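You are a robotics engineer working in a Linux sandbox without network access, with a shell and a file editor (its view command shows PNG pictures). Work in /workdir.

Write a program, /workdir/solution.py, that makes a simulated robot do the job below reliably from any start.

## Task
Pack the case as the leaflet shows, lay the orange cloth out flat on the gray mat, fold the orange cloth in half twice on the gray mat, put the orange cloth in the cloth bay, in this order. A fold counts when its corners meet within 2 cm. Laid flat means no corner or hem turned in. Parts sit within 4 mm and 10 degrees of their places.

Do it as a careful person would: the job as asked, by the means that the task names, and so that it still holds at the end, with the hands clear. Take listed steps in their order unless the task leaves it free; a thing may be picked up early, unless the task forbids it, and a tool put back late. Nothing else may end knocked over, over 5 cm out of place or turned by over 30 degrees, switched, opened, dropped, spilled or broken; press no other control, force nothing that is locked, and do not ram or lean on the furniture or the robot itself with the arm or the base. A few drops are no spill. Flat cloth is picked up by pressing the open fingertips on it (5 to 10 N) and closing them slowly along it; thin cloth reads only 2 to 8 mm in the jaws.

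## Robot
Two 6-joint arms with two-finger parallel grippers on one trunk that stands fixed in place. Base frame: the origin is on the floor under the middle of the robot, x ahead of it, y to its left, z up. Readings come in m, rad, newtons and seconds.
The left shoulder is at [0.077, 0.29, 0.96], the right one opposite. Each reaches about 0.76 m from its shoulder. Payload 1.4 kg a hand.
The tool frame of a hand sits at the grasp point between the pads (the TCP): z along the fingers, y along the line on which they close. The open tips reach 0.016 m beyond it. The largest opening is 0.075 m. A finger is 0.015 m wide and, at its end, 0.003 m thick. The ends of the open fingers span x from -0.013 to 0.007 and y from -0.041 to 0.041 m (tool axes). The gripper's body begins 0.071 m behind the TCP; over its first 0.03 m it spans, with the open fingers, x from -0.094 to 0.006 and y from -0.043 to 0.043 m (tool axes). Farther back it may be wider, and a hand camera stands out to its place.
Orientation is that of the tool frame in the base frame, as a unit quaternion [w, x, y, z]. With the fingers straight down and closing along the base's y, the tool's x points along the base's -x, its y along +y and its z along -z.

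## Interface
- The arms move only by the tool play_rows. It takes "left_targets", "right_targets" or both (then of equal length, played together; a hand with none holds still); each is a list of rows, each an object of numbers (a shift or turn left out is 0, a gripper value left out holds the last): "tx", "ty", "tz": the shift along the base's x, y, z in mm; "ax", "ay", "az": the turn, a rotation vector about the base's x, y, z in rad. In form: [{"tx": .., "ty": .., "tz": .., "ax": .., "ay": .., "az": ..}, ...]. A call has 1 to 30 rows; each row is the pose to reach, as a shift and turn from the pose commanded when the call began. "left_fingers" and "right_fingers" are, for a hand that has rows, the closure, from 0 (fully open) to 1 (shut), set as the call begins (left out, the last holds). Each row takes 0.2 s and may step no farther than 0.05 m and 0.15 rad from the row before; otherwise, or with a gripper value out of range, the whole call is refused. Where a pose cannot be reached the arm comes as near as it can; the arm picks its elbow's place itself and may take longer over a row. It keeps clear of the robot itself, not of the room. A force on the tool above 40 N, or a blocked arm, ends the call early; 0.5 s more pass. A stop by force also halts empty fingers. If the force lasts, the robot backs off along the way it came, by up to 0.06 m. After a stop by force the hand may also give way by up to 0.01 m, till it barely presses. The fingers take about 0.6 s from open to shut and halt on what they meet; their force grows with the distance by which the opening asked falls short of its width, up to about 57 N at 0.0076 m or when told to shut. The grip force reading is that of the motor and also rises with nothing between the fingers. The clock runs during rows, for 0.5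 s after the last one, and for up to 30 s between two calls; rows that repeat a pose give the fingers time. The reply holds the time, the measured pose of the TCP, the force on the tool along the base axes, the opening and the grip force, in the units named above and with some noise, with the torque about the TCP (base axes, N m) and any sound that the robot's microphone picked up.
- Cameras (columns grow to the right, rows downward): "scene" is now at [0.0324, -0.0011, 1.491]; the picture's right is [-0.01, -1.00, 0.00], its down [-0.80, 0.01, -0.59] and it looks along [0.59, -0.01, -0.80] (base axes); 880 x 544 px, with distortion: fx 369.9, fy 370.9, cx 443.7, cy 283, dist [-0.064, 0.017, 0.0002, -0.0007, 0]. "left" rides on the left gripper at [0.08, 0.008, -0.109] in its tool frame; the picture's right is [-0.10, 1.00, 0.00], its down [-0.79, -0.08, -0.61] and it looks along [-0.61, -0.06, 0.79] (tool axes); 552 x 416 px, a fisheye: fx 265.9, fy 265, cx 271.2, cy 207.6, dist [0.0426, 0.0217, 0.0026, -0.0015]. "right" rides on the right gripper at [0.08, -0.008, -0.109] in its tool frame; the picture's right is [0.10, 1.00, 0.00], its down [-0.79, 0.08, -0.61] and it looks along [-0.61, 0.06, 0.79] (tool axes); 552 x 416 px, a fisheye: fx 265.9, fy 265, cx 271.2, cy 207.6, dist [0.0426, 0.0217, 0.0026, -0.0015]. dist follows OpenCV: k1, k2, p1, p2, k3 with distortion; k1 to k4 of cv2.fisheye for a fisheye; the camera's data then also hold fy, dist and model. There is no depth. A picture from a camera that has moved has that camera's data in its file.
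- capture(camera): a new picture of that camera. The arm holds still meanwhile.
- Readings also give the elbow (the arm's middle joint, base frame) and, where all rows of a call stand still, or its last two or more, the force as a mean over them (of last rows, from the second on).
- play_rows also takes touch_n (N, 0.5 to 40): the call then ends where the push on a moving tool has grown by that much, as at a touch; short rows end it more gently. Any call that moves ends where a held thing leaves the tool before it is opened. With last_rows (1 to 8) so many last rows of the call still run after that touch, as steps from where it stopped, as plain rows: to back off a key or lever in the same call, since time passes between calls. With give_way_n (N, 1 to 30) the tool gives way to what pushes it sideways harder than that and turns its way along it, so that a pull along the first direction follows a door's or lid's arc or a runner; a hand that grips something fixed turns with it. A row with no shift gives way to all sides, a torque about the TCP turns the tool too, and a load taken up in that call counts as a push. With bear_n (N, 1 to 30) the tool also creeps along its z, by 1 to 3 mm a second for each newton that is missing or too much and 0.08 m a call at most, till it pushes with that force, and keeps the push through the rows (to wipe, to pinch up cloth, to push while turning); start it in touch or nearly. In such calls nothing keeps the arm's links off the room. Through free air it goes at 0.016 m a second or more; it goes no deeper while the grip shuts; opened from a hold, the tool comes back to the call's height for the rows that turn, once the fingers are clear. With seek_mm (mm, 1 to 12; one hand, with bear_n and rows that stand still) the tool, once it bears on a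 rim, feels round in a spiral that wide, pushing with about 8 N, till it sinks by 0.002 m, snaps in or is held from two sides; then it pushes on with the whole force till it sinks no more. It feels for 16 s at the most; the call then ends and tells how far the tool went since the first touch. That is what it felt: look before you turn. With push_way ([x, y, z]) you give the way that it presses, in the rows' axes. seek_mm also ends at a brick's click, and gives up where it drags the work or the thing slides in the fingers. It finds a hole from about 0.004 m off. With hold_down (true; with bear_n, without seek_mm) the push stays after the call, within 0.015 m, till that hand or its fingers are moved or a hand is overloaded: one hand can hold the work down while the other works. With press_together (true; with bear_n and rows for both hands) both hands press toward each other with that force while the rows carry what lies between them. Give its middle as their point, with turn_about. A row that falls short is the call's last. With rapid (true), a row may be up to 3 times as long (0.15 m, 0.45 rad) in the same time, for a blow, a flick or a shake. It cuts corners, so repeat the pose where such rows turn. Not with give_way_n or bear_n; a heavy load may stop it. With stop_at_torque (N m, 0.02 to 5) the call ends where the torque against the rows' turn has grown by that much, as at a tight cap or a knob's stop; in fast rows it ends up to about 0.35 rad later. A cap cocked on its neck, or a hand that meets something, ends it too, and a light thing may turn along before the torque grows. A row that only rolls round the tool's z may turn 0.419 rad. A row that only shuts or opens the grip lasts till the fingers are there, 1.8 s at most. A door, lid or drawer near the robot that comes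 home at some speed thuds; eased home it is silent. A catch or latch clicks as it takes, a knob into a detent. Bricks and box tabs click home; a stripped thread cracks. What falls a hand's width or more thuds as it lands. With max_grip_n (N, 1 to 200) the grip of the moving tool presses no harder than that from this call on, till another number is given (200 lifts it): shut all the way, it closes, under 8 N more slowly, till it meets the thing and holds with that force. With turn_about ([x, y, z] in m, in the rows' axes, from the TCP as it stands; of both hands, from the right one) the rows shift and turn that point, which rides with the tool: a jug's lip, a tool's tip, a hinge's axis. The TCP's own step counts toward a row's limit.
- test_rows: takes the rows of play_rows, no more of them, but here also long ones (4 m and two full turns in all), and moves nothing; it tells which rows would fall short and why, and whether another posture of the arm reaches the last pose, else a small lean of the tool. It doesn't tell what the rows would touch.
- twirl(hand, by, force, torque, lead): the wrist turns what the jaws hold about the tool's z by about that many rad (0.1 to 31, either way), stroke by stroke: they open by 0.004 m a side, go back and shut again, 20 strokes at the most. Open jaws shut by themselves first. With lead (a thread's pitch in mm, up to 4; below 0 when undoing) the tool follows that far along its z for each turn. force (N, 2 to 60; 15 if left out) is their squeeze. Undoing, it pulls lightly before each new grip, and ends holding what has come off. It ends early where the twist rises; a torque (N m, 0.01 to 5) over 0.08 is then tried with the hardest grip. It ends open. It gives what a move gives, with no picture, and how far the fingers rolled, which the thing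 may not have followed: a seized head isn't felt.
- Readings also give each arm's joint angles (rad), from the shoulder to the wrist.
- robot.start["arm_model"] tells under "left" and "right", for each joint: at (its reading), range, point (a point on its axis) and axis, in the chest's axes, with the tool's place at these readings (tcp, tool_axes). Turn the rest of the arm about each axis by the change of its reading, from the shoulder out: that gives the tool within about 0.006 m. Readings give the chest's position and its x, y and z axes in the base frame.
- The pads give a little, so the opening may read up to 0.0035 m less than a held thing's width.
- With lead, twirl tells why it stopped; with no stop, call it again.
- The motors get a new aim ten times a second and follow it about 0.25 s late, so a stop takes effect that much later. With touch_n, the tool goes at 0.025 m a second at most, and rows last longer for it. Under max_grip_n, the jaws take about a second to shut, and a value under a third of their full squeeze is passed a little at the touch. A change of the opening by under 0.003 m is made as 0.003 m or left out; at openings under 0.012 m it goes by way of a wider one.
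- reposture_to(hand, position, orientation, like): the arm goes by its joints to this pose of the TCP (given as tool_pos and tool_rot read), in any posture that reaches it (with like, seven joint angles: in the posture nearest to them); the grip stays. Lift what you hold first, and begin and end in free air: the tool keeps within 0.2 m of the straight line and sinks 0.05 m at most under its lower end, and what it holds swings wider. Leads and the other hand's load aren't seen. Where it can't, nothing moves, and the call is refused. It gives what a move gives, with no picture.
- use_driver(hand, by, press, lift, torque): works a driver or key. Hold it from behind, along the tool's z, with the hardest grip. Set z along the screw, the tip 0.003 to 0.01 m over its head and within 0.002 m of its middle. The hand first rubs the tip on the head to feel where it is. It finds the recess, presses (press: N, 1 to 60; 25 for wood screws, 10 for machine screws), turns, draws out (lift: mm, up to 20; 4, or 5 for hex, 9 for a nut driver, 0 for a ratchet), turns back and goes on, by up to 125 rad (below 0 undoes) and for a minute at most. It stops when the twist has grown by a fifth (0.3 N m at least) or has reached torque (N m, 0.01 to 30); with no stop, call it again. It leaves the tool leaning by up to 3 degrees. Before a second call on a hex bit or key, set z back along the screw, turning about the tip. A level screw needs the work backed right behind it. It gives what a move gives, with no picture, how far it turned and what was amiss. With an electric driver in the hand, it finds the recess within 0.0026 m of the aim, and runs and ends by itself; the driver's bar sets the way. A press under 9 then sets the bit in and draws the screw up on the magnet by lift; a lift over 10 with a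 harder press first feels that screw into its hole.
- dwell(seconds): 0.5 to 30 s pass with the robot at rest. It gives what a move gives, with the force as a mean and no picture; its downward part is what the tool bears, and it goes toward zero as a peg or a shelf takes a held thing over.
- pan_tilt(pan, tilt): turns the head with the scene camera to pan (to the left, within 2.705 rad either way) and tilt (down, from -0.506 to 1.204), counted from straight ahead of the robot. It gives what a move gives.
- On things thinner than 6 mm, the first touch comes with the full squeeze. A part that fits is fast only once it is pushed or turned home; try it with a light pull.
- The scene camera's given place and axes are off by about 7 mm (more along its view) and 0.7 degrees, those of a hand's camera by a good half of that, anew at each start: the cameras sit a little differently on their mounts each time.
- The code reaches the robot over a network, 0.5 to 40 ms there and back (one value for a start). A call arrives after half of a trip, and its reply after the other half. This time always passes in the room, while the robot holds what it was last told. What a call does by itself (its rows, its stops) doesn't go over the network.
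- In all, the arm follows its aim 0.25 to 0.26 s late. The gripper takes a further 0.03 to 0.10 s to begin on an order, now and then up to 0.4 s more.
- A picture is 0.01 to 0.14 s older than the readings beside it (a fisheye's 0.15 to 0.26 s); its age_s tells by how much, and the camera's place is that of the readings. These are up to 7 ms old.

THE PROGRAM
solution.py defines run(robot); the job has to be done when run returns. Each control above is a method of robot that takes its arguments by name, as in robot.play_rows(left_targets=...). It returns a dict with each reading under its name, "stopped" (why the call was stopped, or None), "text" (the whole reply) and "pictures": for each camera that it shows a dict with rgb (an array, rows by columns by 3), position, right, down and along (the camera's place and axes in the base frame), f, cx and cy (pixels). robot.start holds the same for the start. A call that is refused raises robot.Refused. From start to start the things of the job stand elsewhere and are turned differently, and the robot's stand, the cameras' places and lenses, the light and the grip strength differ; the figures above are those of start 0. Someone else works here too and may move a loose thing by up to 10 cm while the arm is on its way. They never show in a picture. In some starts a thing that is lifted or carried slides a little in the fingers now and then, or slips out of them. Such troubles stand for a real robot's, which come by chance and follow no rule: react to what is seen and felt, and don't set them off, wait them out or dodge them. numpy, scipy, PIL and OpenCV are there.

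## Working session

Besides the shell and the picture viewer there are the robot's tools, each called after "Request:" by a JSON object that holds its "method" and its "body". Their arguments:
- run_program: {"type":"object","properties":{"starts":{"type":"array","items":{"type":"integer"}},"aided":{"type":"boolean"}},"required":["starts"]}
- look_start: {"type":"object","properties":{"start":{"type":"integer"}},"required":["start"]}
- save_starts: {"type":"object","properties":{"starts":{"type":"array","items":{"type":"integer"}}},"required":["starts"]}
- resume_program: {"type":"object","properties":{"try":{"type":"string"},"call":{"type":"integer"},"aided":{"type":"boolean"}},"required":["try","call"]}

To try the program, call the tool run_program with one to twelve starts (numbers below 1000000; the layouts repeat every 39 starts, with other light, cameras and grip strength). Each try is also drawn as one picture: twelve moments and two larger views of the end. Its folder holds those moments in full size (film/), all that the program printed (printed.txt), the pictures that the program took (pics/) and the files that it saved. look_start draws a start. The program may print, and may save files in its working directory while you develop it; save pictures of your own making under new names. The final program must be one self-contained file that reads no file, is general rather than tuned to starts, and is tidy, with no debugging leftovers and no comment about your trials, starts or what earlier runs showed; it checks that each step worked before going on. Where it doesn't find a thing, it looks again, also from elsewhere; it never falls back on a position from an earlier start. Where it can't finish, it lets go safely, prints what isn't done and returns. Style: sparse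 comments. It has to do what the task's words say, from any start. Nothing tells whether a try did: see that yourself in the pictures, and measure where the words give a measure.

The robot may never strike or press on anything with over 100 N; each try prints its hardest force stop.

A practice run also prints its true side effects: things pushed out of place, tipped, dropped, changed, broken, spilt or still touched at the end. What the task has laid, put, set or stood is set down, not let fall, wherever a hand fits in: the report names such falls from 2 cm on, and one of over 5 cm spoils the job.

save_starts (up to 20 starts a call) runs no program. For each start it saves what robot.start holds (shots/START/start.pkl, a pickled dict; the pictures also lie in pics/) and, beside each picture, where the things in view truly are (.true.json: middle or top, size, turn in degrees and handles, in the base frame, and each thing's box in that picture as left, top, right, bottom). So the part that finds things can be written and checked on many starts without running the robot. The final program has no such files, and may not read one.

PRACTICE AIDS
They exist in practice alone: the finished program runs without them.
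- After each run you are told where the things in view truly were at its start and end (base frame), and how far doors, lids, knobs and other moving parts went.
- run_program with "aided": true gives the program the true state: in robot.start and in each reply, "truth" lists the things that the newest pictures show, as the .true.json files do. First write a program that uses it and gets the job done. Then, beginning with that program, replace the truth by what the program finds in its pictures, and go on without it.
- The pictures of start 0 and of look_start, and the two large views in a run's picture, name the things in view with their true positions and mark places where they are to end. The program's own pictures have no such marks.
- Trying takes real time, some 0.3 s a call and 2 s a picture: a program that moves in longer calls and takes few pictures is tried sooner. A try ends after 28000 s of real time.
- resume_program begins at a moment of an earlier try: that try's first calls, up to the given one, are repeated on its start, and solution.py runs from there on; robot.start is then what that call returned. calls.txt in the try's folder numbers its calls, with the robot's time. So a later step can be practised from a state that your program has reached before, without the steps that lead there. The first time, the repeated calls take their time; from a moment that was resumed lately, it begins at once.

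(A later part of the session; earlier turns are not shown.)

View /workdir/v/a.png

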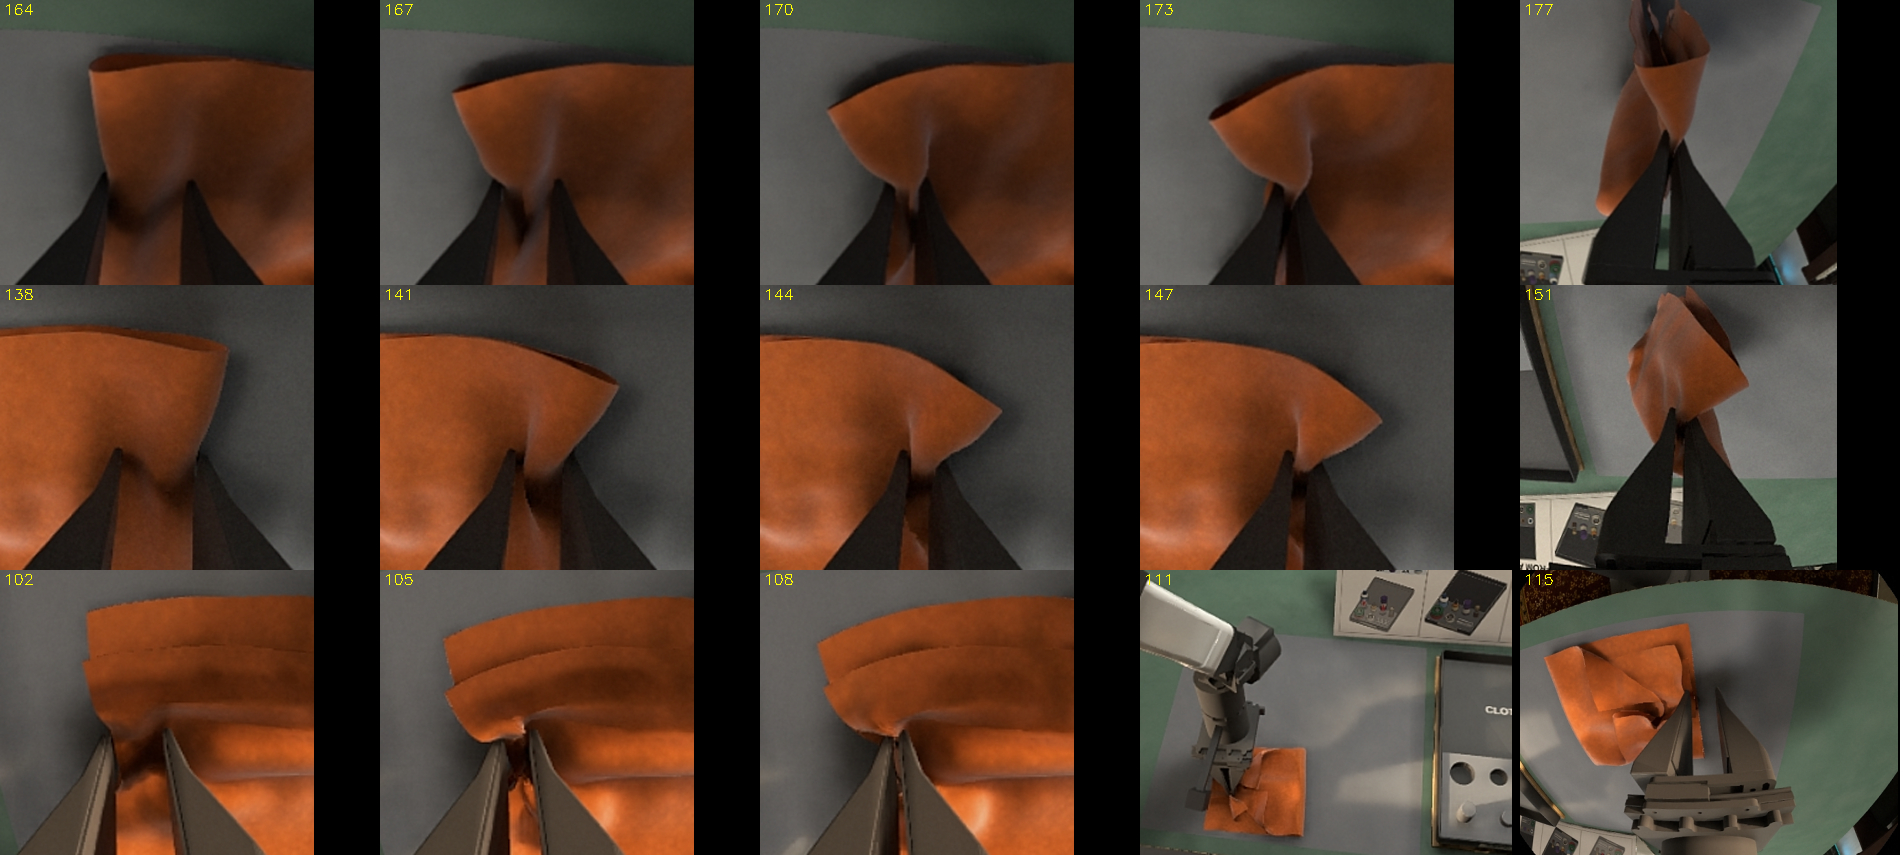

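```bash
cd /workdir; ls; wc -l src/*.py
```

```text
__pycache__
caps.py
dev.py
devtail.py
e_tmp.py
ed.py
fl.sh
ft.sh
last.sh
mk.sh
ol.py
osheet.py
pics
py.sh
rsheet.py
runs
sheet.py
shots
solution.py
src
start0
sv.sh
truth.py
v
   247 src/a_geom.py
   268 src/b_edges.py
   421 src/c_arm.py
   131 src/d_parts.py
   168 src/e_find.py
   157 src/f_plan.py
   387 src/g_pack.py
   168 src/h_pinch.py
   111 src/i_outline.py
   183 src/j_cloth.py
   169 src/k_spread.py
   193 src/l_fold.py
  2603 total
```

```bash
cd /workdir; cat src/l_fold.py
```

```text
STEPS = 40
DOUBLING = np.array([(-0.02, 0, 0.22), (0.04, 0, 0.188), (0.1, 0, 0.158), (0.145, 0, 0.126), (0.14, 0, 0.098),
                     (0.115, 0, 0.076), (0.075, 0, 0.046), (0.042, 0, 0.018), (0.038, 0, 0.002)])
STOW_DIP, STOW_PUSH = 0.02, 0.0
LAYING = ((0, 1.04), (0.1, 0.93), (0.29, 0.7), (0.5, 0.45), (0.73, 0.2), (0.88, 0.06), (0.95, 0.025), (1, 0))


def is_folded(outline, sides):
    """Whether the outline has these sides; layers whose corners miss each other by 2 cm make one of them 1 cm longer."""
    quad = outline.quad()
    return bool(quad and np.all(np.abs(sides_of(quad) - sides + 0.002) < 0.011)
                and abs(outline.area / (sides[0] * sides[1]) - 1) < 0.09)


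class Folder:
    """Folds the flat cloth twice and puts it in its bay. A quad's corners count from the near right one."""

    def __init__(self, hands):
        self.hands, self.rig, self.room = hands, hands.rig, hands.room
        self.bay = apply(hands.site.poses["case"], vec(*BAY, BAY_Z))
        self.way = 1

    def halving(self, quad):
        """Both hands lift the cloth by its near hem, trail its far half on the mat and come back over that."""
        grips = {self.rig.left: Grip(quad[3], True), self.rig.right: Grip(quad[0], False)}
        middle = vec(max(0.25, self.hands.mat[0] - 0.16), np.mean([corner.point[1] for corner in quad]), TABLE_Z)
        routes, turns = {}, {}
        for arm, grip in grips.items():
            hem = middle + (0, arm.side * (SIDE / 2 - FROM_SIDE - 0.003), 0.002)
            routes[arm] = [*curve(grip.point, hem - (0.04, 0, 0), 0.245, RISING), *(hem + DOUBLING)]
            turns[arm] = np.minimum(np.arange(len(routes[arm])) / 4, 1) * wrap(-arm.side * np.pi / 2 - heading_of(grip.along))
        return Handling(self.room, routes, {arm: heading_of(grip.into) for arm, grip in grips.items()}, turns,
                        slides={arm: vec(-0.02, 0, 0) for arm in grips}, slack=0.2)

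    def misses(self, fold):
        """How far each hand's landing is from where the corner under it is seen to lie."""
        corners, misses = Outline(self.rig.scene(), self.hands.site).corners, {}
        true_cloth(self.rig, 'trailed')  # DEV
        for arm, route in fold.routes.items():
            expected = route[-1] + (-FROM_HEM - JAWS / 2, arm.side * FROM_SIDE, 0)
            seen = [(corner.point - expected) * (1, 1, 0) for corner in corners
                    if corner.inward @ vec(1, -arm.side, 0) > 1.2 and norm(corner.point - expected) < 0.06]
            if seen:
                misses[arm] = min(seen, key=norm)
        log('   misses', {a.name: (m[:2] * 1000).round().tolist() for a, m in misses.items()})  # DEV
        left, right = (misses.get(arm, sum(misses.values(), np.zeros(3))) for arm in fold.arms)
        excess = vec(0, max(left[1] - right[1] - 0.005, 0) / 2, 0)
        return dict(zip(fold.arms, (left - excess, right + excess)))

    def halve(self, fold):
        hands, turn = self.hands, fold.count - 5
        hands.pinch(fold)
        hands.carry(fold, 1, 5, 0.03)
        peek(hands, 'hanging')  # DEV
        hands.carry(fold, 6, turn, 0.03)
        fold.shift(self.misses(fold))
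        hands.carry(fold, turn + 1, step=0.015)
        peek(hands, 'arrived')  # DEV
        hands.open_out(fold, -1, {arm: vec(-1, 0, 0) for arm in fold.arms})
        hands.withdraw(fold)

    @staticmethod
    def across(quad, share, way):
        """Points of the right and the left side, or the other way round, a share of the way from the far side."""
        near_right, far_right, far_left, near_left = (corner.point for corner in quad)
        return [far_right + share * (near_right - far_right), far_left + share * (near_left - far_left)][::way]

    def quartering(self, quad):
        """One hand takes both layers of the right side to the left one, or back if the stack would end out of reach."""
        options = []
        for way in (1, -1):
            start, end = self.across(quad, 0.57, way)
            into = unit(end - start)
            route = curve(start + (JAWS - 0.004) * into, end - 0.034 * into + 0.008 * UP, 0.1, TURNING)
            fold = min((Handling(self.room, {arm: route}, {arm: heading_of(into)}, slides={arm: 0.04 * into + 0.004 * UP},
                                 slack=0.15) for arm in self.hands.arms), key=lambda handling: handling.cost)
            options.append((fold.cost + self.stowing((start + end) / 2 + (0, 0.005, 0), into).cost, way, fold, into))
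            if options[-1][0] < 2:
                break
        return min(options, key=lambda option: option[0])[1:]

    def quarter(self, quad):
        hands, (self.way, fold, into) = self.hands, self.quartering(quad)
        hands.plough(fold, into, 0.04, 3.0)
        hands.carry(fold, step=0.02)
        peek(hands, 'arrived')  # DEV
        hands.sweep(fold)
        hands.withdraw(fold)

    def patting(self, corner):
        aside = 0.02 * np.cross(corner.inward, UP)
        route = corner.point + 0.004 * UP + np.array([0.04 * corner.inward + aside, 0.04 * corner.inward - aside,
                                                      0.022 * corner.inward])
        return min((Handling(self.room, {arm: route}, {arm: heading_of(corner.inward)}, opening=0.022, slack=0.5, rolls=(0,))
                    for arm in self.hands.arms), key=lambda handling: handling.cost)

    def pat(self, corner):
        """Presses the springy corners of the layers together."""
        hands, pat = self.hands, self.patting(corner)
        hands.press(pat, 5.0)
        for k in range(1, pat.count):
            self.rig.play(self.rig.lines({arm: [pat.pose(arm, k - 1, 0.028 * UP), pat.pose(arm, k, 0.028 * UP), pat.pose(arm, k, 0.005 * UP)]
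                                          for arm in pat.arms}, 0.02), free=False)
            hands.bear(pat, k, [({}, 0.0), ({}, 5.0), ({}, 5.0)])
        hands.withdraw(pat)

    def stowing(self, crease, into):
        """The right hand lifts the stack by its last crease and lays it, trailing, in the bay."""
        arm, way, grip = self.rig.right, np.sign(into[1]), crease + 0.035 * into
        start, end = self.bay + (-0.012, 0.074 * way, 0.003), self.bay + (-0.012, -0.038 * way, 0.006)
        high = vec(start[0], self.bay[1] + 0.17, start[2] + 0.15)
        route = np.vstack([curve(grip, grip + 0.015 * into, 0.145, ((0, 0), (0, 0.15), (0.6, 0.5), (1, 1))), high,
                           start + 0.145 * UP, curve(start, end, 0.113, LAYING)])
        turns = np.clip((np.arange(len(route)) - 2) / 3, 0, 1) * wrap(way * np.pi / 2 - heading_of(into))
        return Handling(self.room, {arm: route}, {arm: heading_of(into)}, {arm: turns}, opening=0.04, slack=0.15)

    def stow(self, quad):
        hands, (crease, hems) = self.hands, self.across(quad, 0.6, self.way)
        stow = self.stowing(crease, unit(hems - crease))
        hands.plough(stow, unit(hems - crease), STOW_DIP, STOW_PUSH)
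        hands.carry(stow, 1, 3, step=0.02)  # DEV
        peek(hands, 'lifted', stow.arms)  # DEV
        hands.carry(stow, 4, step=0.02)
        peek(hands, 'arrived')  # DEV
        hands.open_out(stow, -1, {self.rig.right: vec(0, -self.way, 0)})
        hands.withdraw(stow)

    def stowed(self):
        """Whether the folded cloth lies inside its bay."""
        self.rig.park([self.rig.right])
        self.rig.face(self.bay)
        outline = Outline(self.rig.scene(), self.hands.site, BAY_Z + 0.004)
        true_cloth(self.rig, 'bay')  # DEV
        if outline.area < 0.2 * SIDE ** 2:
            return False
        own = apply(inverse(self.hands.site.poses["case"]), outline.rim)[:, :2] - BAY
        log('in bay', outline.area / SIDE ** 2, own.min(0), own.max(0), sides_of(q) if (q := outline.quad()) else '')  # DEV
        return bool(np.all(np.abs(own) < BAY_HALF + 0.004))


class ClothJob:
    """Takes the cloth from a heap to its bay; each step is chosen by how the cloth is seen to lie."""

    def __init__(self, rig, bodies):
        self.hands = Hands(rig, bodies)
        self.spreader, self.folder = Spreader(self.hands), Folder(self.hands)
        self.folds, self.patted = 0, False

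    def step(self):
        """Tells whether the cloth is stowed."""
        outline = self.hands.survey()
        quad = outline.quad()
        if self.folds == 2 and is_folded(outline, SIDE * vec(0.5, 0.5, 0.5, 0.5)):
            if self.patted:
                checkpoint('patted', self.hands.rig)  # DEV
                self.folder.stow(quad)
                return self.folder.stowed()
            checkpoint('f2', self.hands.rig)  # DEV
            self.patted = True
            self.folder.pat(quad[3 * (self.folder.way > 0)])
        elif self.folds >= 1 and is_folded(outline, SIDE * vec(0.5, 1, 0.5, 1)):
            checkpoint('f1', self.hands.rig)  # DEV
            self.folds, self.patted = 2, False
            self.folder.quarter(quad)
        else:
            if self.folds: log('BADFOLD', self.folds); DEVSTOP()  # DEV
            self.folds = 0
            ready = is_flat(outline) and (fold := self.folder.halving(quad)).feasible
            if self.spreader.smooth(outline, not ready):
                return False
            if ready:
                checkpoint('flat', self.hands.rig)  # DEV
                self.folds = 1
                self.folder.halve(fold)
            else:
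                self.spreader.rearrange(outline)
        return False

    def do(self):
        hands = self.hands
        hands.stand_by(hands.arms)
        for _ in range(STEPS):
            try:
                hands.rig.face(hands.mat - (0, 0.06, 0))
                if self.step():
                    return
            except (Setback, Unfinished) as setback:
                log('SETBACK', setback)  # DEV
                print("Trying again:", setback)
                hands.clear()
        raise Unfinished("the cloth is not folded and stowed")
```

```bash
cd /workdir; cat src/j_cloth.py
```

```text
SIDE, FROM_HEM, FROM_SIDE, EMPTY, FRICTION = 0.265, 0.023, 0.012, 0.0006, 0.9


def curve(start, end, height, shape):
    """Points from the start to the end, by rows of the share of the way and the share of the height."""
    runs, heights = np.array(shape, float).T
    return start + np.outer(runs, end - start) + np.outer(heights * height, UP)


RISING = ((0, 0), (0, 0.12), (0.1, 0.4), (0.3, 0.7), (0.6, 0.95), (1, 1))
TRAILING = ((0, 1), (0, 0.91), (0.17, 0.82), (0.35, 0.71), (0.57, 0.53), (0.8, 0.32), (1.07, 0.11), (1.06, 0.08), (1, 0))
TURNING = ((0, 0), (0.08, 0.25), (0.24, 0.62), (0.42, 0.94), (0.58, 1), (0.74, 0.72), (0.9, 0.3), (1, 0))


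class Grip:
    """Where to pinch a corner so that the ridge in the fingers runs along its hem to the next corner, or the last."""

    def __init__(self, corner, onward):
        self.along = unit(corner.inward + (1 if onward else -1) * np.cross(corner.inward, UP))
        self.into = unit(corner.inward - (1 if onward else -1) * np.cross(corner.inward, UP))
        self.point = corner.point + FROM_HEM * self.into + FROM_SIDE * self.along


class Hands:
    """Both hands' ways with the cloth."""

    def __init__(self, rig, bodies):
        guard = np.mgrid[0.176:0.177, -0.44:0.441:0.011, TABLE_Z:0.87:0.012].reshape(3, -1).T
        self.rig, self.site, self.room = rig, rig.site, Room(rig.site, [guard, *bodies])
        self.arms = (rig.left, rig.right)
        self.mat = rig.site.poses["mat"][:3, 3] + TABLE_Z * UP
        self.outline, self.wary = None, True

    def stand_by(self, arms):
        """Sends the hands to the sides of the mat, where their cameras look at it."""
        grid = np.array(list(itertools.product((-0.9, -0.6, -0.3, 0, 0.3, 0.6, 0.9), (-0.3, -0.15, 0, 0.2), ROLLS)))
        cost = np.sum(((grid - (0, -0.3, 0)) / (0.6, 0.25, 0.7)) ** 2, 1)
        posts = [Stances(arm, vec(min(self.mat[0], 0.38), self.mat[1] + 0.02 + 0.32 * arm.side, 1.01),
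                         grid - (arm.side * np.pi / 2, 0, 0), cost) for arm in arms]
        if goals := {post.arm: post.T[0] for post in posts if norm(post.arm.at - post.T[0, :3, 3]) > 0.03}:
            self.rig.go(goals, OPEN)

    def survey(self):
        self.outline = Outline(self.rig.scene(), self.site)
        self.truth = true_cloth(self.rig)  # DEV
        log('area %.3f' % (self.outline.area / SIDE ** 2), ' '.join('%s(%d,%d a%d f%.1f)' % ('x' if self.truth is None or self.truth[0] is None or (d := np.linalg.norm((self.truth[0] - c.point)[:, :2], axis=1)).min() > 0.01 else d.argmin(), *(c.point - self.mat)[:2] * 1000, np.degrees(c.angle), c.flaw) for c in self.outline.corners), (sides_of(q) * 1000).astype(int) if (q := self.outline.quad()) else '')  # DEV
        return self.outline

    def look_from_the_sides(self):
        self.stand_by(self.arms)
        self.outline.compare([Outline(self.rig.look(arm), self.site) for arm in self.arms])
        log('parallax', [int(c.parallax * 1000) for c in self.outline.corners])  # DEV

    @staticmethod
    def check(stopped):
        if stopped:
            raise Setback(stopped)

    def bear(self, handling, k, steps, opening=None, push=0.0):
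        """Presses down near one of the points, by steps of a shift for each hand and a force."""
        self.rig.play({arm: [pressing(arm, handling.pose(arm, k, shifts.get(arm, 0) - 0.002 * UP), push - newtons * UP)
                             for shifts, newtons in steps] for arm in handling.arms}, opening, free=False)

    def glide(self, routes, newtons):
        """Slides the pressing fingers through their poses, pushing ahead by what friction holds them back."""
        counts, paths = np.max([self.rig.counts(poses, 0.009) for poses in routes.values()], 0), {}
        for arm, poses in routes.items():
            rows = [(nudged(T, share * gap(T, on)), unit(gap(T, on)[:3])) for T, on, count in zip(poses, poses[1:], counts)
                    for share in np.arange(1, count + 1) / count]
            paths[arm] = [pressing(arm, shifted(T, -0.002 * UP), newtons * (FRICTION * way - UP))
                          for T, way in rows + [rows[-1], rows[-1], (poses[-1], 0.0)]]
        self.rig.play(paths, free=False)
        for a, poses in routes.items(): log('  slid', a.name, (gap(poses[0], a.T)[:3] * 1000).round(), (gap(poses[0], poses[-1])[:3] * 1000).round(), a.force)  # DEV

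    def slide(self, handling, k, shifts, newtons=3.0):
        self.glide({arm: [handling.pose(arm, k), handling.pose(arm, k, shift)] for arm, shift in shifts.items()}, newtons)
        handling.shift(shifts)

    def press(self, handling, newtons):
        """Comes down on the first points, unless the cloth no longer lies there as it was seen."""
        rig, arms = self.rig, handling.arms
        self.check(not handling.feasible and "the cloth is out of reach")
        log('press', [(a.name, ((handling.routes[a][0] - self.mat) * 1000).astype(int)[:2].tolist(), handling.angles[a][0].round(2).tolist(), handling.angles[a][-1].round(2).tolist()) for a in arms], 'cost', handling.cost)  # DEV
        if idle := [arm for arm in self.arms if arm not in arms and arm.at[0] > 0.15]:
            rig.park(idle)
        self.check(rig.go(handling.above(self.room, 0, 0.17, 0.06), handling.opening))
        self.check(rig.play(rig.lines({arm: [T] for arm, T in handling.above(self.room, 0, 0.09).items()}, 0.03, 1)))
        change = max(self.outline.mismatch(rig.look(arm), handling.routes[arm][0], 0.05) for arm in arms)
        log('  change', change)  # DEV
        self.wary = not self.wary or change < 0.3
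        self.check(not self.wary and "the cloth was moved")
        self.check(rig.play(rig.lines({arm: [handling.pose(arm, 0, height * UP) for height in (0.03, 0.012, 0.005)]
                                       for arm in arms}, 0.03, 1)))
        self.bear(handling, 0, [({}, newtons * share) for share in (0, 0.5, 1, 1)])
        for a in arms: log('  pressed', a.name, 'miss', (gap(handling.pose(a, 0), a.T) * 1000).round(1)[:3], 'F', a.force)  # DEV
        peek(self, 'pressed', arms)  # DEV

    def pinch(self, handling):
        """Takes up a ridge of the top layer."""
        self.press(handling, 7.0)
        self.bear(handling, 0, [({}, 7.0)], 0.0)
        self.test_grip(handling, {})

    def plough(self, handling, inward, dip, push):
        """Takes up all the layers at a side: the outer finger, set lower, closes on the inner one at the first point."""
        (arm,), steps = handling.arms, int(np.ceil(handling.opening / 0.0111))
        self.check(not handling.feasible and "the cloth is out of reach")
        handling.angles[arm][0, 2] += dip * lowering(handling.angles[arm][0, 0], -inward)
        handling.shift({arm: -handling.opening / 2 * inward})
        self.press(handling, 7.0)
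        for share in np.arange(1, steps + 1) / steps:
            self.bear(handling, 0, [({arm: share * handling.opening / 2 * inward}, 7.0)], handling.opening * (1 - share), push * inward)
            peek(self, 'closing', handling.arms)  # DEV
        handling.shift({arm: handling.opening / 2 * inward})
        self.test_grip(handling, {arm: -inward})

    def test_grip(self, handling, outward):
        self.rig.play(self.rig.lines(handling.poses([0], 0.001 * UP), rest=1), free=False)
        for a in handling.arms: log('  shut', a.name, a.width, a.squeeze)  # DEV
        peek(self, 'shut', handling.arms)  # DEV
        if any(arm.width < EMPTY for arm in handling.arms):
            self.open_out(handling, 0, outward)
            self.withdraw(handling, 0)
            raise Setback("the cloth was not pinched")

    def carry(self, handling, first=1, last=None, step=0.025):
        """Follows the routes; after a stop, from the next point on."""
        last = handling.count - 1 if last is None else last
        self.check(not handling.feasible and "the way is out of reach")
        for _ in range(3):
            stopped = self.rig.play(self.rig.lines(handling.poses(range(first, last + 1)), step, 1))
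            for a in handling.arms: log('  carried', a.name, a.width, a.squeeze, 'miss', (gap(handling.pose(a, last), a.T) * 1000).round(1)[:3], 'F', a.force)  # DEV
            if not stopped:
                return
            nearest = np.argmin(sum(np.linalg.norm(route - arm.at, axis=1) for arm, route in handling.routes.items()))
            first = int(np.clip(nearest + 1, first, last))
        raise Setback(stopped)

    def land(self, handling, k, newtons):
        """Presses down on what lies under one of the points."""
        handling.shift({arm: (self.site.floor(route[k]) + arm.width / 2 * abs(np.sin(handling.angles[arm][k, 2]))
                              - route[k][2]) * UP for arm, route in handling.routes.items()})
        self.bear(handling, k, [({}, 0), ({}, newtons)])

    def open_out(self, handling, k, outward, newtons=3.0):
        """Bears down and opens so that the outer fingers alone move, which draws the ridges flat."""
        self.land(handling, k, newtons)
        shifts = {arm: way * handling.opening / 2 for arm, way in outward.items()}
        for share in (0.5, 1):
            self.bear(handling, k, [({arm: shift * share for arm, shift in shifts.items()}, newtons)], handling.opening * share)
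        handling.shift(shifts)
        peek(self, 'opened', handling.arms)  # DEV

    def sweep(self, handling):
        """Lets go of a hem that was turned over, and strokes out the flap that the fingers held."""
        self.rig.hold(handling.arms, 0.02)
        peek(self, 'let go', handling.arms)  # DEV
        handling.shift(handling.slides)
        self.carry(handling, handling.count - 1, step=0.01)
        peek(self, 'swept', handling.arms)  # DEV

    def withdraw(self, handling, k=-1):
        rig, arms = self.rig, handling.arms
        near, far = handling.above(self.room, k, 0.09), handling.above(self.room, k, 0.17, 0.06)
        rig.play(rig.lines({arm: [handling.pose(arm, k, 0.03 * UP), near[arm], far[arm]] for arm in arms}))
        self.stand_by(arms)

    def clear(self):
        """From wherever they stand, the hands set down what they hold and go back."""
        rig = self.rig
        if holding := [arm for arm in self.arms if EMPTY < arm.width < 0.009]:
            with contextlib.suppress(Unfinished):
                rig.play(rig.lines({arm: [shifted(arm.T, min(self.site.floor(arm.at) + 0.035 - arm.at[2], 0) * UP)]
                                    for arm in holding}))
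            rig.hold(holding, JAWS)
        for arm in self.arms:
            for height in (0.03, 0.06, 0.06):
                with contextlib.suppress(Unfinished):
                    if arm.at[2] < 0.9:
                        rig.move(arm, [shifted(arm.T, height * (UP + 0.3 * unit((arm.base - arm.at) * (arm.at[0] > 0.3))))])
        self.stand_by(self.arms)
```

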